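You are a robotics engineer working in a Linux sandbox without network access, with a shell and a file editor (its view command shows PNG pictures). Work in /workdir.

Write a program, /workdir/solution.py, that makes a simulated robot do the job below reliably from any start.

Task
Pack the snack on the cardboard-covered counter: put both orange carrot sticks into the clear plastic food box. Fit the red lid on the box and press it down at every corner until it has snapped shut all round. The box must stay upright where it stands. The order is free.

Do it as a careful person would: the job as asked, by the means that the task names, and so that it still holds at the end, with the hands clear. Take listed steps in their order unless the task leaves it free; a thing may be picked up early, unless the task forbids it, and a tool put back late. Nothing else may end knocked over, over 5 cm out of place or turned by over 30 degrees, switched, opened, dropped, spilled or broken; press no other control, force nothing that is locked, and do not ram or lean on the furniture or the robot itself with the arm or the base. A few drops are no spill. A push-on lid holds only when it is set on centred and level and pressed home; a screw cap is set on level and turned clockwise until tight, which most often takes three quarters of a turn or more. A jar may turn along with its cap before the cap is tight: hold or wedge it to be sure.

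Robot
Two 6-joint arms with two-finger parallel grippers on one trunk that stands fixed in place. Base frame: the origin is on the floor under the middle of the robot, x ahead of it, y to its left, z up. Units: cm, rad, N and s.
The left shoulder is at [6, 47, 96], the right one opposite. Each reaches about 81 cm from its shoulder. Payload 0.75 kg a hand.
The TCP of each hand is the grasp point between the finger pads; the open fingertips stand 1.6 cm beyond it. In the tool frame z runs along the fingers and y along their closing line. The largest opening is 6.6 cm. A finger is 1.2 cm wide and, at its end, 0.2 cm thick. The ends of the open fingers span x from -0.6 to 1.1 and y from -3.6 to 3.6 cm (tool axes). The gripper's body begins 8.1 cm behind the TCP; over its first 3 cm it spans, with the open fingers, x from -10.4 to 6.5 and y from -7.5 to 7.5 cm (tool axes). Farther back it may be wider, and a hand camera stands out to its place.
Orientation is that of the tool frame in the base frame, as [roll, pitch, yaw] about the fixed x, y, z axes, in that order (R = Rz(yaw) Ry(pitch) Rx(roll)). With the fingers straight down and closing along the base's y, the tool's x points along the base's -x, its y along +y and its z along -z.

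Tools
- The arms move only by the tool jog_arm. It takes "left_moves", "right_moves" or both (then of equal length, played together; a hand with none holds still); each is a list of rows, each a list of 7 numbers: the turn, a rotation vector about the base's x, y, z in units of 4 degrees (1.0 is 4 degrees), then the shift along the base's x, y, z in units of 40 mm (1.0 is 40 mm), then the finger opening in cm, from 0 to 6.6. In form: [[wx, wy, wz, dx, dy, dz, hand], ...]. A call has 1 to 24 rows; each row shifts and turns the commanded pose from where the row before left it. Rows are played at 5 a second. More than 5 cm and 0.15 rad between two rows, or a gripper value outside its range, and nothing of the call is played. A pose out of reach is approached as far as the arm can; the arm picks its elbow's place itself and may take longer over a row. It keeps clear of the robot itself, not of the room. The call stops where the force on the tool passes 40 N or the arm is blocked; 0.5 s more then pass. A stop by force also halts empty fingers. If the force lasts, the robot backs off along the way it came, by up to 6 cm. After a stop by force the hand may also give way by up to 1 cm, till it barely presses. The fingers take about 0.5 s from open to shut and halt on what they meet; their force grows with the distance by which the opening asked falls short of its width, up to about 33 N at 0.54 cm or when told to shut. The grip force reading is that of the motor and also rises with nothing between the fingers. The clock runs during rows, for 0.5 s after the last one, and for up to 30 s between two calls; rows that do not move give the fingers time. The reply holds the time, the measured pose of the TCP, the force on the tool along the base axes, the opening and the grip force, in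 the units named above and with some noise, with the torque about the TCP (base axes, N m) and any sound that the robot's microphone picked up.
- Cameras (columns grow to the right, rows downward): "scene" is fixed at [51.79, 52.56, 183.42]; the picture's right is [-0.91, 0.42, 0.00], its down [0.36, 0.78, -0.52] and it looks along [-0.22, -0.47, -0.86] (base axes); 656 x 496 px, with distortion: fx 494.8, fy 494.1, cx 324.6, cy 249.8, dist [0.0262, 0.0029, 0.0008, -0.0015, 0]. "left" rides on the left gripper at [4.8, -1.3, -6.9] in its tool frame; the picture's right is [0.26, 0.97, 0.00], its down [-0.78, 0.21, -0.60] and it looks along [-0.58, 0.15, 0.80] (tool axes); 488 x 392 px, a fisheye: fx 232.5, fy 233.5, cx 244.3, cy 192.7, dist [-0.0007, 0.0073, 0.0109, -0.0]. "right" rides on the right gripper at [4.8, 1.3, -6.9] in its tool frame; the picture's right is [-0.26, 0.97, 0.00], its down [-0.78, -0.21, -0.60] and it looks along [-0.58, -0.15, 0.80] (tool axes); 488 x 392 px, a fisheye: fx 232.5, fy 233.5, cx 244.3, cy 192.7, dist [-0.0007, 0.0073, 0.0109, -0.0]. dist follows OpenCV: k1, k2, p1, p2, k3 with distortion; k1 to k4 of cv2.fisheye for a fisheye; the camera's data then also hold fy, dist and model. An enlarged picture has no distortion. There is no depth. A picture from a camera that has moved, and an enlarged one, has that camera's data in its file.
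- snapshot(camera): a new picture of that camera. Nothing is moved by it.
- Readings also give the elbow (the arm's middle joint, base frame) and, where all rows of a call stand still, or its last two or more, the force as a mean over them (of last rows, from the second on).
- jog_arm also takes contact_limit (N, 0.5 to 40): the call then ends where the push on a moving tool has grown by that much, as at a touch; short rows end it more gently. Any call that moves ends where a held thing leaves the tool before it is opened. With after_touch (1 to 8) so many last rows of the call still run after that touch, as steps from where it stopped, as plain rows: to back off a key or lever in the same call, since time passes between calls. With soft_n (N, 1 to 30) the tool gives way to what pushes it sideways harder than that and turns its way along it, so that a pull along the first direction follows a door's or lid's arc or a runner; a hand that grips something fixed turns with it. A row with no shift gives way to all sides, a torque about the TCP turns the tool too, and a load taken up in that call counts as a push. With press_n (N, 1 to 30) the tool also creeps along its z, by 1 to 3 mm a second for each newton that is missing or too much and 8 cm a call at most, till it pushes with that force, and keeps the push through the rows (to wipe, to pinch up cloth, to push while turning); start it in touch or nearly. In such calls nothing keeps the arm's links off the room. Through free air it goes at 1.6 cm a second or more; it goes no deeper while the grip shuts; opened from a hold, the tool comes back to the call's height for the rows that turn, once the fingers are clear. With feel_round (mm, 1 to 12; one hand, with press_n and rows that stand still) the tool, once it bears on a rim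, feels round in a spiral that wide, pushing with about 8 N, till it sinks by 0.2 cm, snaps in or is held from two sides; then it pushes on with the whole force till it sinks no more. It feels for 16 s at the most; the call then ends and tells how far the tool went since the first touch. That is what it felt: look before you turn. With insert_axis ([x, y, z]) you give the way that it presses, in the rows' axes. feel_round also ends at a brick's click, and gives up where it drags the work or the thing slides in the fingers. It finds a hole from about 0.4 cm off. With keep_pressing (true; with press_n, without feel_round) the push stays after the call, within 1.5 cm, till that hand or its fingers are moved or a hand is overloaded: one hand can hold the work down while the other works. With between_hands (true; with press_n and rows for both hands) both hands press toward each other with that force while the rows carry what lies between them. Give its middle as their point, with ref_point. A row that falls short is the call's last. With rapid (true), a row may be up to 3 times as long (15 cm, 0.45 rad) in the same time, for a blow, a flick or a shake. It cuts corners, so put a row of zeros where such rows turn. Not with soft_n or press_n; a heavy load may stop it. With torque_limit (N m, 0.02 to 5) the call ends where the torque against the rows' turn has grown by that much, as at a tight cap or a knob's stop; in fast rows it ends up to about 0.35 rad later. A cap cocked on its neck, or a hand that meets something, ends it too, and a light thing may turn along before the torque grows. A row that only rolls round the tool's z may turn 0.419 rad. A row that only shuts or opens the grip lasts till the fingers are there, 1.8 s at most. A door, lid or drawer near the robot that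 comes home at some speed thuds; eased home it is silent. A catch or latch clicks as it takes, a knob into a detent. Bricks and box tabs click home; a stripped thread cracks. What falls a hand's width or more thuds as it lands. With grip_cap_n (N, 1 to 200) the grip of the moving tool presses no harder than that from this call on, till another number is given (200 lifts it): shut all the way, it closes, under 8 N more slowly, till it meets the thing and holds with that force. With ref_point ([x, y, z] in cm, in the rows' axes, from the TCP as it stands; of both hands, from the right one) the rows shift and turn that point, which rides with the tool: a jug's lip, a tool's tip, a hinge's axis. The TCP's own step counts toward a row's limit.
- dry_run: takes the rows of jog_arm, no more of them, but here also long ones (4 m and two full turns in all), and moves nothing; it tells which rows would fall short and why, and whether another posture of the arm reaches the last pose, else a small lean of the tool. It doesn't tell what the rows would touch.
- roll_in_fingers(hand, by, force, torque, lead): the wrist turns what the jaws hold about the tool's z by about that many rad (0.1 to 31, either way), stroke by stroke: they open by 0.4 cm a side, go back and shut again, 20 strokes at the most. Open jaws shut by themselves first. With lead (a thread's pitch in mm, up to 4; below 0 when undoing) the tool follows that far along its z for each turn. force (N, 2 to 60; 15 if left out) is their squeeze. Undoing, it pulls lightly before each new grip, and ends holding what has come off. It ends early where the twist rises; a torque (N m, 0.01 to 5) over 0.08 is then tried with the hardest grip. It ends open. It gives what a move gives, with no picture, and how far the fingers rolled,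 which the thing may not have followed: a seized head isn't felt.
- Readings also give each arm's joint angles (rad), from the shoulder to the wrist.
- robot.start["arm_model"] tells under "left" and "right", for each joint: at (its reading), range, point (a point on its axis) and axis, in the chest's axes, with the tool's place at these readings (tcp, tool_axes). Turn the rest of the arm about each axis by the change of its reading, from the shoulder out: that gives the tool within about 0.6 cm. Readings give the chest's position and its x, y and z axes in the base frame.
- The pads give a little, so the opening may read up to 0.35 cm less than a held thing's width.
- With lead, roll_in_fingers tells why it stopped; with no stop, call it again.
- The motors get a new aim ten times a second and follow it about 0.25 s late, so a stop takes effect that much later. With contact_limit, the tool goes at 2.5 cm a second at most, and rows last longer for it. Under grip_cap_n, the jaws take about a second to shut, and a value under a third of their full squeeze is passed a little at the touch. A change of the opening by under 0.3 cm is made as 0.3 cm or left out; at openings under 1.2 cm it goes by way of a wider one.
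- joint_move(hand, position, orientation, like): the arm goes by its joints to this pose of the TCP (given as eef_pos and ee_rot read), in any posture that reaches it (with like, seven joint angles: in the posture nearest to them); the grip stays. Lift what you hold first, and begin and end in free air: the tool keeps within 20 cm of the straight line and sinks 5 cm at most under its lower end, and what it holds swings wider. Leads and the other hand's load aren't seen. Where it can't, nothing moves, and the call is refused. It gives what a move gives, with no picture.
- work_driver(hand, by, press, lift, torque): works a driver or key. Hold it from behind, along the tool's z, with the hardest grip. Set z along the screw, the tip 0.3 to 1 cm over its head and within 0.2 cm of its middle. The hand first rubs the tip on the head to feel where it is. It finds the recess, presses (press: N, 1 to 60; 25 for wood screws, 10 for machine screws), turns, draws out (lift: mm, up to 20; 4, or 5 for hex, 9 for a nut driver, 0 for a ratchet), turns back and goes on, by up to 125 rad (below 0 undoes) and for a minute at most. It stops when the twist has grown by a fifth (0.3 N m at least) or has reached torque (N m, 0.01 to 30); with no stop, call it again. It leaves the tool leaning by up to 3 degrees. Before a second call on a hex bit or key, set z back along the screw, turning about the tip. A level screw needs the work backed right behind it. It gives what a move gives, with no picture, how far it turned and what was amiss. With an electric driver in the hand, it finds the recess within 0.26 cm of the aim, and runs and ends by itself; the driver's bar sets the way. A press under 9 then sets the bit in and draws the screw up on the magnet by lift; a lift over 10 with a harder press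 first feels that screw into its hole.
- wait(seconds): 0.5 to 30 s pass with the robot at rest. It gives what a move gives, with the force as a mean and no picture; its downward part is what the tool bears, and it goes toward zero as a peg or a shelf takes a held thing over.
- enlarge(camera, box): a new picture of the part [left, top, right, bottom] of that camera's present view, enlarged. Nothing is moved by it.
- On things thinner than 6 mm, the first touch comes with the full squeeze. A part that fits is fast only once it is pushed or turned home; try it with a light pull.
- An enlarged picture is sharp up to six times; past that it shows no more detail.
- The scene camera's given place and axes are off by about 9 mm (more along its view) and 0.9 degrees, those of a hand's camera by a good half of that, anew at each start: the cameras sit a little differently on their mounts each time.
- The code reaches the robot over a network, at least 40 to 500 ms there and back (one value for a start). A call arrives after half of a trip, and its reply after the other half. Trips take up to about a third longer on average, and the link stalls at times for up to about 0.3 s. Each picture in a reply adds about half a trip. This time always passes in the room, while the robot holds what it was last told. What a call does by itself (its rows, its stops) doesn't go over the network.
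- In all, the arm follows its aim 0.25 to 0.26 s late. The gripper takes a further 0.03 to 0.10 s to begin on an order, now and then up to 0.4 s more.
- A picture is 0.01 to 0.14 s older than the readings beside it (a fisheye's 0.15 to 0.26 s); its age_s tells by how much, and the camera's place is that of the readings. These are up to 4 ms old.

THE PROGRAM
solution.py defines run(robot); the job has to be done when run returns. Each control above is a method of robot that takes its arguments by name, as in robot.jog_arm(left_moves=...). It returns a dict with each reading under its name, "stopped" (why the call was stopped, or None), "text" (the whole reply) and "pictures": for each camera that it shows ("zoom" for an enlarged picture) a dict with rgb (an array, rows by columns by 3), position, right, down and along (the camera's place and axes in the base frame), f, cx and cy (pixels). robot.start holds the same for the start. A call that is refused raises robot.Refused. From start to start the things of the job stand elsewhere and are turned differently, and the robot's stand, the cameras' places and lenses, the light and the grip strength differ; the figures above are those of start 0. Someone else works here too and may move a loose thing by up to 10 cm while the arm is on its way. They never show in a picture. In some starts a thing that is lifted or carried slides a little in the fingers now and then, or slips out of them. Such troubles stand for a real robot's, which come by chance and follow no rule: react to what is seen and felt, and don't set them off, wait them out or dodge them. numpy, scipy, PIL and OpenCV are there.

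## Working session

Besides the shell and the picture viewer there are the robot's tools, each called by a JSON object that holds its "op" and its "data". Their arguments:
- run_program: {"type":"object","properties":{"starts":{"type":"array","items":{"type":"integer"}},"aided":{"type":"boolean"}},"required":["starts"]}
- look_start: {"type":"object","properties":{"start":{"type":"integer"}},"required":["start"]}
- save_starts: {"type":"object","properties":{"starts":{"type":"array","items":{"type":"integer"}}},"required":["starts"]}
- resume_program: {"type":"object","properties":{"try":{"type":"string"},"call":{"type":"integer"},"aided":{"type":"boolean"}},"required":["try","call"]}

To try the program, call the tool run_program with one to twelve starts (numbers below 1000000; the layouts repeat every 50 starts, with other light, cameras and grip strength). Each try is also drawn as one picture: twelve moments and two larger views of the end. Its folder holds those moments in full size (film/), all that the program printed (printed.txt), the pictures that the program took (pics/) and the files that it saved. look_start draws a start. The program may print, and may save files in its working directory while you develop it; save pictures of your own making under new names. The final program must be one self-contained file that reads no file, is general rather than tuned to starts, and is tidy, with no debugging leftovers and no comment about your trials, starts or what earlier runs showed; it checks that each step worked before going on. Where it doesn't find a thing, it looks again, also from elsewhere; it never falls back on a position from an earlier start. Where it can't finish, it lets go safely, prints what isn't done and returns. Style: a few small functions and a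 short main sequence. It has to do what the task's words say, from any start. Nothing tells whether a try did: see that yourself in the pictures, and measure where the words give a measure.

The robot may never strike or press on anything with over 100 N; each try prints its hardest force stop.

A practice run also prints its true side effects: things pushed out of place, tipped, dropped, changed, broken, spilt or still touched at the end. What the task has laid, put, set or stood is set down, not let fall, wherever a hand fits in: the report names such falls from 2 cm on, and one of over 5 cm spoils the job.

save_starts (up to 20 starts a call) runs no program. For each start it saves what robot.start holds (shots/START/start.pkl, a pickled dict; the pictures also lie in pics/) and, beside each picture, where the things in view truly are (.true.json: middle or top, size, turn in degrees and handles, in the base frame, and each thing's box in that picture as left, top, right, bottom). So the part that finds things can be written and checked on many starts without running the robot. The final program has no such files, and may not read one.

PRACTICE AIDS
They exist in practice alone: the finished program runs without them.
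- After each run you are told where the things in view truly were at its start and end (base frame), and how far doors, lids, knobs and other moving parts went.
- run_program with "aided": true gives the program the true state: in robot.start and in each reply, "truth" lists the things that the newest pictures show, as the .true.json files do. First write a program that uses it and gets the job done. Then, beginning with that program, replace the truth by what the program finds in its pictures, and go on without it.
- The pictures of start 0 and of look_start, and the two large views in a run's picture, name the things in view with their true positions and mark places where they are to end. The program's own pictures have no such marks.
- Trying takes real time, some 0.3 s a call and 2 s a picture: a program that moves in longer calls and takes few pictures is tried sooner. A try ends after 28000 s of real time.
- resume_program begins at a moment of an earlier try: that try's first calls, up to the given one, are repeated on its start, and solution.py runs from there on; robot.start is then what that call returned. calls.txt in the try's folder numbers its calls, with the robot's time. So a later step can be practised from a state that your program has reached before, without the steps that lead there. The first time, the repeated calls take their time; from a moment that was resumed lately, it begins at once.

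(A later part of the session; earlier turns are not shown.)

```bash
cd /workdir; ls; wc -l src/*.py solution.py; ls runs | tail -20
```

```text
build.sh
dev
mk.sh
pics
runs
shots
solution.py
src
start0
v
   315 src/a_vision.py
   298 src/b_arm.py
   375 src/c_task.py
    53 src/z_spy.py
  1041 solution.py
  2082 total
042_start104
042_start106
042_start108
042_start110
042_start112
042_start114
042_start116
042_start119
042_start122
042_start124
043_start106
043_start109
043_start111
043_start114
043_start117
043_start120
043_start122
043_start123
043_start125
043_start126
```

```bash
cd /workdir; cat src/a_vision.py
```

```text
"""Pack two carrot sticks into the clear box, set the red lid on it and press it shut.

Poses are 4x4 matrices in the base frame (cm). A thing's frame lies in the middle of its
top, x along its length. Things are found by templates and measured by fitting outlines.
"""
from collections import namedtuple
from itertools import product

import cv2
import numpy as np
from numpy.linalg import inv, norm
from scipy.optimize import least_squares
from scipy.spatial.transform import Rotation

COUNTER = 91.5  # height of the counter
RIM = COUNTER + 6.1  # top of the box
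SEATED = 0.8  # top of the lid above the rim when it sits on the box
TIP = 1.57  # fingertips beyond the TCP
OPEN = 6.6
CELL = 0.2  # grid of the plan views


class Trouble(Exception):
    """A step that did not work."""


# ---------------------------------------------------------------- geometry

def pose(position=(0, 0, 0), rotation=np.eye(3)):
    T = np.eye(4)
    T[:3, :3], T[:3, 3] = rotation, position
    return T


def shift(x=0, y=0, z=0):
    return pose((x, y, z))


def turn(axes, degrees):
    return pose(rotation=Rotation.from_euler(axes, degrees, degrees=True).as_matrix())


def twist(v):
    return pose(v[:3], cv2.Rodrigues(np.array(v[3:], float))[0])


def apply(T, points):
    return points @ T[:3, :3].T + T[:3, 3]


def difference(A, B):
    """Shift and rotation vector that lead from pose A to pose B, in base axes."""
    return np.r_[B[:3, 3] - A[:3, 3], cv2.Rodrigues(B[:3, :3] @ A[:3, :3].T)[0].ravel()]


def moved(T, v):
    """Pose T shifted and turned about its own origin by v, given in base axes."""
    return pose(T[:3, 3] + v[:3], twist(v)[:3, :3] @ T[:3, :3])


def raised(T, height):
    return shift(z=height) @ T


def apart(A, B):
    """Distance between two poses, seen from above."""
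    return norm(A[:2, 3] - B[:2, 3])


def heading(T):
    return np.degrees(np.arctan2(T[1, 0], T[0, 0]))


def slope(T):
    return np.degrees(np.arccos(min(1, abs(T[2, 2]))))


def level(T):
    return shift(*T[:3, 3]) @ turn('z', heading(T))


def outside(points, half_length, half_width, radius):
    """Signed distance from a rounded rectangle, seen from above."""
    q = np.abs(points[..., :2]) - [half_length - radius, half_width - radius]
    return norm(np.maximum(q, 0), axis=-1) + np.minimum(q.max(-1), 0) - radius


def ring(half_length, half_width, radius, z):
    a = np.linspace(0, np.pi / 2, 6)
    corner = np.c_[half_length + radius * (np.cos(a) - 1), half_width + radius * (np.sin(a) - 1), 0 * a + z]
    return np.vstack([corner * [x, y, 1] for x in (1, -1) for y in (1, -1)])


def block(xs, ys, zs):
    return np.array(list(product(xs, ys, zs)), float)


# parts: convex point sets; colour: the picture channel that is high inside; blur: how far off
# its edge may be seen; size: half length, half width and corner radius; tops: heights to try
Shape = namedtuple('Shape', 'name parts colour contrast blur size tops')
FLAP = block((8.3, 8.52), (-2.48, 2.48), (-0.66, -2.75))
FINGER = np.vstack([block((0, 0.98), (3.28, 3.33), [TIP]), block((-0.6, 1.68), (3.28, 4.4), [-1.5])])
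CAP = np.vstack([ring(8.5 - d, 4.89 - d, 2.98 - d, z) for d, z in ((0.52, 0), (0.21, -0.11), (0, -0.35), (0, -1.8))])
FLANGE = np.vstack([ring(8.1, 4.47, 2.5, 0), ring(8.1, 4.47, 2.5, -0.35)])
TUB = np.vstack([ring(7.72, 4.09, 2.12, -0.35), ring(7.19, 3.56, 2.12, -5.65), ring(6.89, 3.26, 1.82, -6.1)])
STICK = np.vstack([ring(5 - d, 0.585 - d, 0.3 - d, -0.55 + z * s)
                   for d, z in ((0.29, 0.54), (0.09, 0.45), (0, 0.24)) for s in (1, -1)])
LID = Shape('lid', [CAP, FLAP, FLAP * [-1, 1, 1]], 'red', 0.6, 0.1, (8.5, 4.89, 2.98), [COUNTER + 2.7, RIM + SEATED])
BOX = Shape('box', [FLANGE, TUB], 'pale', 0.06, 0.1, (8.1, 4.47, 2.5), RIM + np.array([0, 1, -1, 2, -2]))
CARROT = Shape('carrot stick', [STICK], 'orange', 0.3, 0.35, (5, 0.7, 0.2), [COUNTER + 1.1])
FINGERS = Shape('fingers', [FINGER, FINGER * [1, -1, 1]], 'dark', 0.3, 0.1, None, None)


# ---------------------------------------------------------------- pictures

def balanced(r, g, b):
    """The channels of a picture without the colour cast that shows on the cardboard."""
    cardboard = (r > 80) & (b > 0.5 * r) & (b < 0.88 * r) & (np.abs(2 * g - r - b) < 0.14 * r)
    return r, *(c * usual / np.percentile(np.append((c / r)[cardboard], usual), 40) for c, usual in ((g, 0.84), (b, 0.7)))


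class View:
    """A picture with its camera's pose and the colour channels that tell things apart."""

    def __init__(self, picture, correction=np.eye(4)):
        self.picture, self.correction = picture, correction
        axes = np.c_[picture['right'], picture['down'], picture['along']]
        self.pose = correction @ pose(picture['position'], Rotation.from_matrix(axes).as_matrix())
        self.rgb = cv2.GaussianBlur(picture['rgb'].astype(np.float32), (0, 0), 0.8)
        r, g, b = balanced(*self.rgb.transpose(2, 0, 1) + 8)
        self.colour = dict(pale=b / r, dark=1 - np.tanh((r / 110) ** 2),
                           red=np.tanh((np.minimum(r - 3 * g + 2 * b, 2 * (r - g)) - 18) / r / 0.3),
                           orange=np.clip(np.minimum(0.56 * r - b, 2 * (g - b) - 0.15 * r) / r / 0.2, 0, 1))
        white, near = np.minimum(g, b), np.ones((int(picture['f'] / 24) | 1,) * 2)
        streak = (white > 185) & (cv2.morphologyEx(white, cv2.MORPH_TOPHAT, near) > 25)
        self.colour['glare'] = np.where(streak, 0.9, self.colour['red'])
        opaque = (self.colour['red'] > 0.3) | (self.colour['orange'] > 0.3) | (r < 60)
        self.colour['pale'][cv2.dilate(np.uint8(opaque), np.ones((5, 5))) > 0] = np.nan

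    def pixels(self, points):
        x, y, z = apply(inv(self.pose), points).T
        p, k = self.picture, self.picture.get('dist', np.zeros(5))
        if p.get('model') == 'fisheye':
            t = np.arctan2(np.hypot(x, y), z)
            m = t * np.polyval([*k[3::-1], 1], t * t) / (np.hypot(x, y) + 1e-9)
        else:
            z = np.maximum(z, 1e-3)
            m = np.polyval([k[1], k[0], 1], (x * x + y * y) / (z * z)) / z
        return np.c_[p['cx'] + p['f'] * x * m, p['cy'] + p.get('fy', p['f']) * y * m]

    def scale(self, point):
        """Pixels per cm at that point."""
        return self.picture['f'] / norm(point - self.pose[:3, 3])

    def plan(self, colour, centre, half):
        """A channel laid onto the level plane through centre, and the places of its cells."""
        xs, ys = (c + np.arange(-h, h, CELL) for c, h in zip(centre, half))
        grid = np.stack(np.broadcast_arrays(xs[None], ys[:, None], centre[2]), -1)
        image = cv2.GaussianBlur(self.colour[colour], (0, 0), 0.4 * CELL * self.scale(centre))
        return sample(image, self.pixels(grid.reshape(-1, 3)).reshape(len(ys), -1, 2)), grid


def sample(image, pixels):
    u, v = np.moveaxis(pixels, -1, 0).astype(np.float32)
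    return cv2.remap(image, u, v, cv2.INTER_LINEAR, borderValue=(np.nan,) * 3)


def directions(image, floor):
    """Directions of an image's slopes, with and without sign; slopes under floor fade out."""
    dy, dx = np.nan_to_num(np.gradient(image))
    dx, dy = (dx, dy) / np.sqrt(dx * dx + dy * dy + floor * floor)
    return [dx, dy, dx * dx - dy * dy, 2 * dx * dy]


def search(view, shape, centre, half):
    """The best (pose, score) matches of a level shape's border, with its top within half of centre."""
    below, band = {'pale': (0.15, 0.25), 'red': (0.8, 1.5), 'orange': (0.5, 0.7)}[shape.colour]
    n, headings = 52, np.arange(0, 180, 4)
    image, grid = view.plan(shape.colour, np.subtract(centre, [0, 0, below]), np.add(half, n * CELL))
    layers = directions(image, 0.004) if shape is BOX else [np.nan_to_num(image)]
    cells = CELL * block(range(-n, n + 1), range(-n, n + 1), [0])[:, [1, 0, 2]]
    scores = []
    for angle in headings:
        d = outside(apply(turn('z', -angle), cells), *shape.size).reshape(2 * n + 1, -1)
        inner, outer = (d < 0) & (d > -band), (d > 0) & (d < band)
        if shape is BOX:
            kernels = [k * (inner | outer) / (inner | outer).sum() / 2 for k in directions(-d, 1e-6)]
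        else:
            kernels = [inner / inner.sum() - outer / outer.sum()]
        scores.append(sum(cv2.filter2D(a, -1, k) for a, k in zip(layers, kernels))[n:-n, n:-n])
    scores, grid, found = np.array(scores), grid[n:-n, n:-n], []
    for _ in range(4 if shape is CARROT or max(half) > 20 else 2):
        k, j, i = np.unravel_index(scores.argmax(), scores.shape)
        T = shift(*grid[j, i, :2], centre[2]) @ turn('z', headings[k])
        found.append((T, scores[k, j, i]))
        scores[:, outside(apply(inv(T), grid), *((5.5, 1.1, 1) if shape is CARROT else [max(half) / 15] * 3)) < 0] = -1
    return found


def outline(shape, T, whole_flange=False):
    """Points and directions on the silhouette, in the shape's frame; T is its pose in the camera."""
    def flat(points):
        p = apply(T, points)
        return np.float32(1000 * p[:, :2] / np.maximum(p[:, 2:], 0.5))

    hulls = [part[cv2.convexHull(flat(part), returnPoints=False)[:, 0]] for part in shape.parts]
    points, ways = [], []
    for i, hull in enumerate(hulls):
        sides = np.roll(hull, -1, 0) - hull
        ends = np.r_[0, np.cumsum(norm(sides, axis=1))]
        along = np.arange(0, ends[-1], 0.25)
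        k = np.searchsorted(ends, along, 'right') - 1
        d = sides[k] / np.diff(ends)[k, None]
        p = hull[k] + d * (along - ends[k])[:, None]
        covers = [flat(h) for h in hulls[:i] + ([] if whole_flange else hulls[i + 1:])]
        seen = [all(cv2.pointPolygonTest(c, uv, False) < 0 for c in covers) for uv in flat(p).tolist()]
        points.append(p[seen])
        ways.append(d[seen])
    return np.vstack(points), np.vstack(ways)


def edges(view, shape, T, reach):
    """For each outline point: the picture's edge within reach (cm), its normal, its weight, and if it is in view."""
    points, ways = outline(shape, inv(view.pose) @ T, shape is BOX and reach < 0.25)
    at = view.pixels(apply(T, points))
    tangent = view.pixels(apply(T, points + 0.01 * ways)) - at
    tangent /= norm(tangent, axis=1, keepdims=True) + 1e-12
    normal = tangent[:, ::-1] * [1, -1]
    scale = view.scale(T[:3, 3])
    span = int(max(2, reach * scale))
    offsets = np.arange(-span - 3, span + 4)

    def across(image):
        return np.mean([sample(image, (at + a * tangent)[:, None] + offsets[:, None] * normal[:, None])
                        for a in (-1.5, 0, 1.5)], 0)

    colour = across(view.colour[shape.colour])
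    if shape is LID:  # glare can whiten the rounded edge of its top
        colour = np.where(points[:, 2:] > -0.5, across(view.colour['glare']), colour)
    drop = np.nan_to_num(colour[:, 1:-5] - colour[:, 5:-1]) / shape.contrast
    if shape.colour == 'pale':
        steep = np.nan_to_num(colour[:, 1:-3] - colour[:, 3:-1])
        if reach >= 0.25:  # the outermost of its outlines has nothing pale beyond it
            paler = np.nan_to_num(colour[:, 6:] - np.fmin.accumulate(colour[:, :5:-1], 1)[:, ::-1])
            drop = np.minimum(drop, 1) * np.clip(1 - paler / 0.04, 0.15, 1)
    else:
        rgb = across(view.rgb)
        steep = np.nan_to_num(norm(rgb[:, 1:-3] - rgb[:, 3:-1], axis=2))
        inside, beyond = np.nan_to_num(colour[:, :-6]), np.nan_to_num(colour[:, 6:])
        drop = np.minimum(drop, 1.3) * np.clip(0.4 + 3 * inside, 0, 1) * np.clip(1 - 1.5 * beyond, 0, 1)
    a, b, c = steep[:, :-2], steep[:, 1:-1], steep[:, 2:]
    weight = np.minimum(drop, 1) * ((drop > 0.15) & (b >= a) & (b > c) & (b > 0))
    merit = weight * np.abs(b) ** 0.15 * np.exp(-0.5 * (offsets[3:-3] / span) ** 2)
    best = np.arange(len(at)), merit.argmax(1)
    offset = (offsets[3:-3] + 0.5 * (a - c) / np.minimum(a - 2 * b + c, -1e-9))[best] * (weight[best] > 0)
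    return points, at + normal * offset[:, None], normal / scale, weight[best], ~np.isnan(colour).any(1)


def agreement(view, shape, T, beyond=(0, 0)):
    """How much of the outline (or of its part beyond that x and y) lies on edges in the picture, 0 to 1."""
    points, at, normal, weight, in_view = edges(view, shape, T, 1.2 * shape.blur)
    near = np.abs(((view.pixels(apply(T, points)) - at) * normal).sum(1)) < shape.blur
    part = (np.abs(points[:, :2]) >= beyond).all(1)
    return np.sum(weight * near * part) / np.sqrt(part.sum() * max(np.sum(in_view * part), 0.4 * part.sum()) + 1)


def descend(view, shape, rough, guess, reach, doubt):
    """Fit an outline from coarse to fine, at first with the rough shape."""
    def misfit(T):
        return ((view.pixels(apply(T, points)) - at) * normal).sum(1)

    T, stiffness = guess, 1 / np.r_[doubt[:3], np.radians(doubt[3:])] ** 2
    for span in np.geomspace(reach, 1.2 * shape.blur, 9)[np.r_[0, 0, 0:9]]:
        points, at, normal, weight, _ = edges(view, shape if span < 0.25 else rough, T, span)
        for tolerance in np.maximum(shape.blur / 2, span * 0.7 ** np.arange(1, 5)):
            r = misfit(T)
            J = np.array([misfit(T @ twist(d)) - r for d in 1e-4 * np.eye(6)]) / 1e-4
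            W = J * weight / (1 + (r / tolerance) ** 2) / max(shape.blur, tolerance) ** 2
            pull = W @ r + stiffness * difference(np.eye(4), inv(guess) @ T)
            T = T @ twist(-np.linalg.solve(W @ J.T + np.diag(stiffness), pull))
    return T, agreement(view, shape, T)


def fit(view, shape, guess, reach, doubt=(3, 3, 3, 10, 10, 10)):
    """The pose whose outline matches the picture, and the quality of the match (0 to 1).

    reach: how far off the guess's outline may be (cm); doubt: its spread (cm, degrees).
    The box is clear and shows several outlines, so its flange is also tried by itself.
    """
    starts = [BOX, BOX._replace(parts=[FLANGE])] if shape is BOX else [shape]
    return max((descend(view, shape, rough, guess, reach, doubt) for rough in starts), key=lambda result: result[1])


def rate(view, shape, guess, score):
    """The fitted pose of a template match, and its merit (0 to 1)."""
    T, quality = fit(view, shape, guess, 1.2, (2, 2, 0.4 if shape is CARROT else 2, 6, 6, 6))
    if shape is BOX:  # its round corners tell it from pale slabs
        quality, score = min(quality, 2 * agreement(view, shape, T, (6.25, 2.6))), 1.6 * score
    if shape is LID:  # its flaps tell which way up it is
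        quality = (quality + agreement(view, shape, T, (8, 0))) / 2
    return T, quality * min(1, 1.25 * score) / (1 + (slope(T) / (45 if shape is LID else 20)) ** 2)


def sightings(view, shape, middle, half):
    """The likely (pose, merit) of a shape within half of middle, the best first."""
    wide, found, distinct = max(half) > 20, [], []
    ways_up = [np.eye(4), shift(z=-2.7) @ turn('x', 180)] if shape is LID and not wide else [np.eye(4)]
    for top in shape.tops[:2 if wide else None]:
        matches = search(view, shape, np.r_[middle, top], half)
        found += [rate(view, shape, guess @ way, score) for guess, score in matches if score > 0.2 for way in ways_up]
    for T, merit in sorted(found, key=lambda entry: -entry[1]):
        if all(apart(T, other) > 3 for other, _ in distinct):
            distinct.append((T, merit))
            if half[0] < 20: print('    sight', shape.name, six(T), 'm %.2f' % merit)
    return distinct
```

```bash
cd /workdir; cat src/b_arm.py; cat src/z_spy.py
```

```text
# ---------------------------------------------------------------- arms

DOWN = turn('y', 180)
JOINTS = [0, 1, 3, 4, 5, 6]  # the reading of the third joint is a placeholder
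LEVER = np.array([1, 1, 1, 8, 8, 8])  # weighs turns against shifts
BODY = np.vstack([block((-3.5, 3.5), np.linspace(-7.5, 7.5, 9), [-8.1]),  # of the gripper, with its cameras
                  block((4, 6.3), (-2.3, 2.3), (-6.3, -8.2)), block((-10.4, -6.5), (-2.5, 2.5), [-8.1])])
HAND = np.vstack([BODY, *(block((-0.38 * s, 1 + 0.26 * s), (-1.2 - 0.32 * s, 1.2 + 0.32 * s), [TIP - s])
                          for s in np.linspace(0, 6.5, 14))])


class Arm:
    """One arm: its kinematics, its moves and the camera on its hand."""

    def __init__(self, robot, side):
        self.robot, self.side = robot, side
        model, chest = robot.start['arm_model'][side], [0, 0, robot.start['chest position'][2]]
        self.zero, self.limits, axes, points = (np.array(model[k])[JOINTS] for k in ('at', 'range', 'axis', 'point'))
        self.axes, self.points = axes / norm(axes, axis=1, keepdims=True), points + chest
        self.home = pose(np.add(model['tcp'], chest), Rotation.from_matrix(np.transpose(model['tool_axes'])).as_matrix())
        self.limits[[2, 4], 0] = 0.6, 0.05  # keeps elbow and wrist bent
        self.shoulder = self.points[1]
        self.slack = np.array([0.002, 0.012, 0.006, 0.003, 0.003, 0.003])  # by how much each joint trails
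        self.way = np.zeros(6)  # in which direction each joint last moved
        self.skew = np.eye(3)  # turns the hand as read into the hand as its camera finds it
        self.grip, self.width, self.snapped = OPEN, 0, False
        self.aside = 0  # how far round a thing the camera goes to look at it (rad)
        self.hull, self.source = HAND, None  # the hand with what it holds, and the tool's pose to put that back
        self.read(robot.start)
        self.mount, self.mount_quality = np.eye(4), 0
        self.calibrate(robot.start['pictures'][side])

    def read(self, reply):
        position, angles = reply[self.side + '_eef_pos'], reply[self.side + '_ee_rot']
        self.reading = pose(position, Rotation.from_euler('xyz', angles).as_matrix())
        self.joints = np.array(reply[self.side + '_joint angles'])[JOINTS]
        self.opening = reply[self.side + '_opening']
        self.resting = reply[self.side + '_force'][2] > 14  # more than the joints' friction explains
        self.snapped |= 'heard: snap' in reply['text']
        return reply

    def skewed(self, T):
        return pose(T[:3, 3], self.skew @ T[:3, :3])

    @property
    def pose(self):
        return self.skewed(self.reading)

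    def forward(self, joints):
        """The tool's pose and its Jacobian."""
        T, axes, points = np.eye(4), [], []
        for axis, point, angle in zip(self.axes, self.points, joints - self.zero):
            axes.append(T[:3, :3] @ axis)
            points.append(apply(T, point))
            R = cv2.Rodrigues(axis * angle)[0]
            T = T @ pose(point - R @ point, R)
        T = T @ self.home
        return T, np.c_[np.cross(axes, T[:3, 3] - points), axes].T

    def solve(self, goal, joints, margin):
        """The joint angles next to the given ones that come nearest to goal, and the miss."""
        goal = pose(goal[:3, 3], self.skew.T @ goal[:3, :3])
        low, high = (self.limits + [margin, -margin]).T
        for _ in range(40):
            T, J = self.forward(joints)
            error, J = difference(T, goal) * LEVER, J * LEVER[:, None]
            for _ in range(2):  # the second time without the joints that run into a limit
                step = np.linalg.solve(J.T @ J + 0.1 * np.eye(6), J.T @ error)
                J = J * ~((joints <= low) & (step < 0) | (joints >= high) & (step > 0))
            joints = np.clip(joints + step / max(1, 4 * np.abs(step).max()), low, high)
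            if norm(step) < 1e-4:
                break
        return joints, norm(error)

    def posture(self, goal, margin=0.15):
        """The usual joint angles for goal, and the miss."""
        found = []
        for roll in (0, 2, -2):
            found.append(self.solve(goal, np.array([self.zero[0], 0, 1.3, 0, 1.3, roll]), margin))
            if found[-1][1] < 0.1:
                break
        return min(found, key=lambda entry: entry[1])

    def trace(self, joints, poses, stride, margin=0.05):
        """Joint angles and miss at each point of the straight ways from pose to pose."""
        path = [self.solve(poses[0], joints, -0.5)]
        for start, goal in zip(poses, poses[1:]):
            route = difference(start, goal)
            count = int(max(norm(route[:3]), 25 * norm(route[3:])) / stride) + 1
            for k in range(1, count + 1):
                path.append(self.solve(moved(start, route * k / count), path[-1][0], margin))
        return zip(*path)

    def follows(self, poses):
        """Whether the tool can go straight from pose to pose."""
        joints, miss = self.posture(poses[0])
        return miss < 0.1 and max(list(self.trace(joints, poses, 4, 0.15))[1]) < 0.3

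    def distance(self, T):
        return norm(T[:2, 3] - self.shoulder[:2])

    def stretch(self, goal):
        """Distance from the shoulder to the wrist at that pose."""
        return norm((goal @ shift(z=-20))[:3, 3] - self.shoulder)

    def play(self, steps, **options):
        """Play steps (shift, turn) of the commanded pose, split to fit the limits of a row."""
        rows = []
        for step in steps:
            count = int(max(norm(step[:3]) / 4.8, norm(step[3:]) / 0.145)) + 1
            rows += [[*np.degrees(step[3:]) / 4 / count, *step[:3] / 4 / count, self.grip]] * count
        for i in range(0, len(rows), 24):
            moves = {self.side + '_moves': np.array(rows[i:i + 24]).tolist()}
            stopped = self.read(self.robot.jog_arm(**moves, **options))['stopped']
            if stopped:
                self.way = np.zeros(6)
                raise Trouble(f'the {self.side} arm was stopped: {stopped}')

    def go(self, *goals, stride=3.0, **options):
        """Move straight through goals, leading each joint by its slack; how far each falls short."""
        path, _ = self.trace(self.joints, [self.pose, *goals], stride)
        aims = [path[0] + self.way * self.slack]
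        for here, there in zip(path, path[1:]):
            self.way = np.where(np.abs(there - here) > 4e-4, np.sign(there - here), self.way)
            aims += [q + self.way * self.slack for q in ([here, there] if len(aims) == 1 else [there])]
        aims = [self.forward(q)[0] for q in aims]
        self.play([difference(a, b) for a, b in zip(aims, aims[1:])], **options)
        return (path[-1] - self.solve(self.pose, self.joints, -0.5)[0]) * self.way

    def settle(self, goal, within=0.1, stride=1.2, corrections=3):
        """Go to goal and correct until the readings show it, learning the joints' slack."""
        self.go(goal, stride=stride)
        for _ in range(corrections):
            if self.resting or norm(difference(self.pose, goal) * [1, 1, 1, 10, 10, 10]) < within:
                break
            self.slack = np.clip(self.slack + 0.4 * self.go(goal), 0.001, 0.024)

    def lifted(self, T):
        """The tool's pose, raised if need be until the hand and what it holds are above the things."""
        return raised(T, max(0, RIM + 3.5 - apply(T, self.hull)[:, 2].min()))

    def travel(self, goal, grip=None):
        """Rise above the things, cross over (by the joints if a straight way fails) and come down on goal."""
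        if self.lifted(self.pose)[2, 3] > self.pose[2, 3] + 0.5:
            self.go(self.lifted(self.pose))
        self.grip = self.grip if grip is None else grip
        route, last = [self.lifted(goal)], self.posture(self.lifted(goal), 0.05)[0]
        path, misses = self.trace(self.joints, [self.pose, *route], 4)
        if max(misses) > 1.5 or np.abs(path[-1] - last).max() > 0.3:
            steps = np.linspace(path[0], last, int(np.abs(last - path[0]).max() / 0.11) + 2)
            route = [self.lifted(self.skewed(self.forward(q)[0])) for q in steps[1:]]
        self.go(*route, goal, stride=4)

    def fingers(self, opening):
        self.grip = opening
        self.play([np.zeros(6)] * 3)

    def park(self):
        rest = shift(20, self.shoulder[1], 114) @ turn('y', -15) @ DOWN
        if apart(self.pose, rest) > 4:
            self.travel(rest, OPEN)

    def leaning(self, target, lean, bearing=None):
        """The tool at target, pointing down and away from the shoulder (or along bearing)."""
        x, y, _ = target - self.shoulder
        bearing = np.degrees(np.arctan2(y, x)) if bearing is None else bearing
        return shift(*target) @ turn('ZY', (bearing, -lean)) @ DOWN

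    def tipped(self, T, offset):
        """T, tipped outward about its origin until the arm is long enough for T @ offset."""
        axis = np.cross(T[:3, 3] - self.shoulder, [0, 0, 1])
        poses = [moved(T, np.r_[0, 0, 0, angle * axis / norm(axis)]) for angle in np.arange(0, 1.2, 0.04)]
        return next((T for T in poses if self.stretch(T @ offset) < 57.8), poses[-1])

    def face(self, T, distance, grip=None):
        """Go to where the camera sees T's origin past the fingers, with the tool turned much like T."""
        side = np.sign(self.shoulder[1])
        back = pose(-np.array([4.8, -1.3 * side, -6.9]) - distance * np.array([-0.36, 0.1 * side, 0.93]))
        self.travel(self.tipped(moved(T, np.r_[0, 0, 0, 0, 0, side * self.aside]), back) @ back, grip)

    def calibrate(self, picture):
        """Find how the camera sits on the hand from the open fingers in its picture."""
        tool, quality = fit(View(picture), FINGERS, self.reading, 1.2, (0.5, 0.5, 0.7, 0.4, 0.4, 0.4))
        if quality >= self.mount_quality:
            self.mount, self.mount_quality = inv(tool) @ self.reading, quality

    def look(self):
        self.read(self.robot.wait(seconds=0.5))
        picture = self.robot.snapshot(camera=self.side)['pictures'][self.side]
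        if self.mount_quality < 0.5 and self.opening > OPEN - 0.1:
            self.calibrate(picture)
        return View(picture, self.pose @ self.mount @ inv(self.reading))

    def locate(self, shape, guess, wanted=lambda T: True, least=0.28):
        """Find a thing around guess. Box and lid stand level on the counter, so they show how the hand is skewed."""
        for T, merit in sightings(self.look(), shape, guess[:2, 3], (13, 13)):
            if merit > least and wanted(T):
                break
        else:
            raise Trouble(f'the {self.side} camera does not find the {shape.name}')
        T = T if T[:2, 0] @ guess[:2, 0] > 0 else T @ turn('z', 180)
        if shape is CARROT:
            return level(T)
        in_hand, skew = inv(self.pose) @ T, level(T)[:3, :3] @ T[:3, :3].T @ self.skew
        if skew[2, 2] > np.cos(np.radians(13)) and (shape is BOX or T[2, 3] < RIM - 1.5):
            self.skew = skew
        elif shape is BOX:
            raise Trouble('the box does not seem to stand level')
        return self.pose @ in_hand

    def examine(self, shape, guess, wanted=lambda T: True):
        """Look at a thing from close by, and again if it was not in the middle of the picture."""
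        for _ in range(3):
            self.face(self.leaning(guess[:3, 3], -10), 25, OPEN)
            before, guess = guess, self.locate(shape, guess, wanted, 0.45 if shape is BOX else 0.35)
            if apart(before, guess) < 5:
                break
        return guess

    def close_in(self, shape, T, tools, doubt=(1, 1, 1, 3, 3, 3)):
        """Go through tool poses given in a thing's frame, measuring the thing anew at each but the last."""
        reach, least = (0.75, 0.3) if shape is BOX else (3, 0.4)
        for tool in tools[:-1]:
            self.settle(T @ tool, within=0.3, stride=2)
            T, quality = fit(self.look(), shape, T, reach, doubt)
            print('  close', shape.name, six(T), '%.2f' % quality, tshort(shape.name))
            if quality < least:
                raise Trouble(f'the {shape.name} is no longer where it was')
            reach, doubt = 0.6, np.multiply(doubt, 0.45)
        self.settle(T @ tools[-1])
        return T

    def approach(self, shape, T, hold, gaps):
        """Bring the opened fingers to a thing along their own direction."""
        self.travel(T @ hold @ shift(z=-gaps[0]), 3.2)
        self.close_in(shape, T, [hold @ shift(z=-gap) for gap in gaps], (1, 1, 0.5, 2, 2, 3) if shape is CARROT else (1, 1, 1, 3, 3, 3))

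    def press(self, force, rub=None):
        """Sink straight down until the hand, or what it holds, bears with that force; then rub along a shift."""
        before, options = self.joints, dict(press_n=force, insert_axis=[0, 0, -1])
        for _ in range(4):
            height = self.pose[2, 3]
            self.play([np.zeros(6)] * 10, **options)
            if self.pose[2, 3] > height - 0.2:
                break
        self.way = np.where(np.abs(self.joints - before) > 0.004, np.sign(self.joints - before), self.way)
        if rub is not None:
            self.go(shift(*rub) @ self.pose, stride=0.15, **options)

    def take(self, shape, hold, width):
        """Grip the thing between the fingers, where it has that width, and lift it."""
        self.hull = np.vstack([HAND, apply(inv(hold), np.vstack(shape.parts))])
        self.source, self.width = self.pose, width
        self.fingers(0)
        print('  gripped', self.opening, self.pose[2, 3], tshort(shape.name))
        self.go(raised(self.pose, 4), stride=1.5)
        self.check_grip(shape)

    def check_grip(self, shape):
        if abs(self.opening - self.width) > 0.25:
            raise Trouble(f'the {shape.name} is not held properly')

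    def let_go(self, opening):
        self.hull, self.source = HAND, None
        self.fingers(opening)

    def release(self, opening):
        """Open the fingers and draw them back without lifting what lies between them."""
        self.let_go(opening)
        self.go(raised(self.pose @ shift(z=-2), -0.4), self.pose @ shift(z=-5), stride=1)

    def put_back(self):
        """Set down what the hand holds where it came from."""
        if apart(self.pose, self.source) > 1.5:
            self.travel(raised(self.source, 1.5))
        self.settle(raised(self.source, 1.5))
        self.press(4)
        self.release(3.6)

    def watch(self, box):
        """Aim the camera at the box from the side; a function that takes enlarged pictures in the box's frame."""
        self.face(self.leaning(box[:3, 3], 27, -94 * np.sign(self.shoulder[1])), 31, OPEN)
        box = self.locate(BOX, box)
        view = self.look()
        corners = view.pixels(apply(box, block((-10.5, 10.5), (-6.5, 6.5), (-6, 6))))
        frame = np.clip([corners.min(0), corners.max(0)], 0, view.rgb.shape[1::-1]).astype(int).ravel().tolist()

        def zoom(origin):
            picture = self.robot.enlarge(camera=self.side, box=frame)['pictures']['zoom']
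            return View(picture, inv(origin) @ view.correction)

        box, quality = fit(zoom(np.eye(4)), BOX, box, 0.8)
        print('  watch', six(box), '%.2f' % quality)
        if quality < 0.5:
            raise Trouble(f'the {self.side} camera does not see the box clearly')
        return lambda: zoom(box)


# ---- development harness
import pickle, sys, re, traceback, time
np.set_printoptions(precision=2, suppress=True, linewidth=220)
LOG = []
def six(T): return np.r_[T[:3, 3], Rotation.from_matrix(T[:3, :3]).as_euler('xyz', degrees=True)]
class Spy:
    def __init__(s, robot): s.robot = robot; s.start = robot.start; s.Refused = robot.Refused; s.last = robot.start; s.n = 0; s.t = 0; s.seen = {}; LOG.append(('call', 'start', {}, robot.start)); global SPY; SPY = s
    def __getattr__(s, name):
        def call(**k):
            r = getattr(s.robot, name)(**k); s.n += 1; s.last = r; s.t = r.get('t', s.t); LOG.append(('call', name, k, r))
            extra = [l for l in r['text'].split('\n') if l and not re.match(r'(t:|left|right|chest|stops so|picture|truth)', l)]
            if extra and name not in ('snapshot', 'enlarge'): print('   >>', s.n, r['t'], extra)
            return r
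        return call
def truth(name):
    return [x for x in SPY.last.get('truth', []) if x['name'] == name]
def tpose(t, shape): return shift(*t['centre'][:2], t['centre'][2] + t['size'][2] / 2) @ turn('z', t['yaw'])
def tshort(name): return [(*t['centre'], t['yaw'], t['tilt']) for t in truth({'box': 'food box'}.get(name, name))]
def true_on():
    b, l = truth('food box'), truth('lid')
    if not b or not l: return ''
    p = apply(inv(shift(*b[0]['centre'][:2], RIM) @ turn('z', b[0]['yaw'])), np.add(l[0]['centre'], [0, 0, .9]))
    return 'true %s %g tilt %g' % (p, (l[0]['yaw'] - b[0]['yaw'] + 90) % 180 - 90, l[0]['tilt'])
_fit = fit
def fit(view, shape, guess, reach, doubt=(3, 3, 3, 10, 10, 10)):
    T, q = _fit(view, shape, guess, reach, doubt)
    LOG.append(('fit', shape.colour, dict(pictures=[view.picture], poses=[view.pose.copy()], guess=guess, reach=reach, doubt=doubt, n=SPY.n, truth=SPY.last.get('truth')), (T, q)))
    return T, q
_run = run
def run(robot):
    out = sys.stdout; sys.stdout = open('out.txt', 'w')
    try: _run(Spy(robot))
    except Exception: traceback.print_exc(file=sys.stdout); print('CRASH', file=out)
    finally:
        pickle.dump(LOG, open('log.pkl', 'wb')); sys.stdout.close(); sys.stdout = out
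        print(''.join(l for l in open('out.txt') if l.startswith('!')), end='')
MODE = 'all'
if MODE != 'all':
    def _pack(self): self.witness, self.box = self.find(BOX); return True
    def _shut(self):
        arm = self.call(self.lid); lid = arm.examine(LID, self.lid)
        for force in (12, 20):
            if not self.snapped(): lid = press(arm, lid, 0, 0, force)
        print('! snapped', self.snapped(), true_on())
        if not self.snapped(): raise Trouble('the lid does not snap')
    Job.pack_stick = _pack; Job.shut_lid = _shut
if MODE == 'bad':
    _hooking = hooking
    def hooking(arm, box):
        way = _hooking(arm, box)
        return way[:3] + [raised(T, 0.25) @ turn('z', 1) for T in way[3:]]
```

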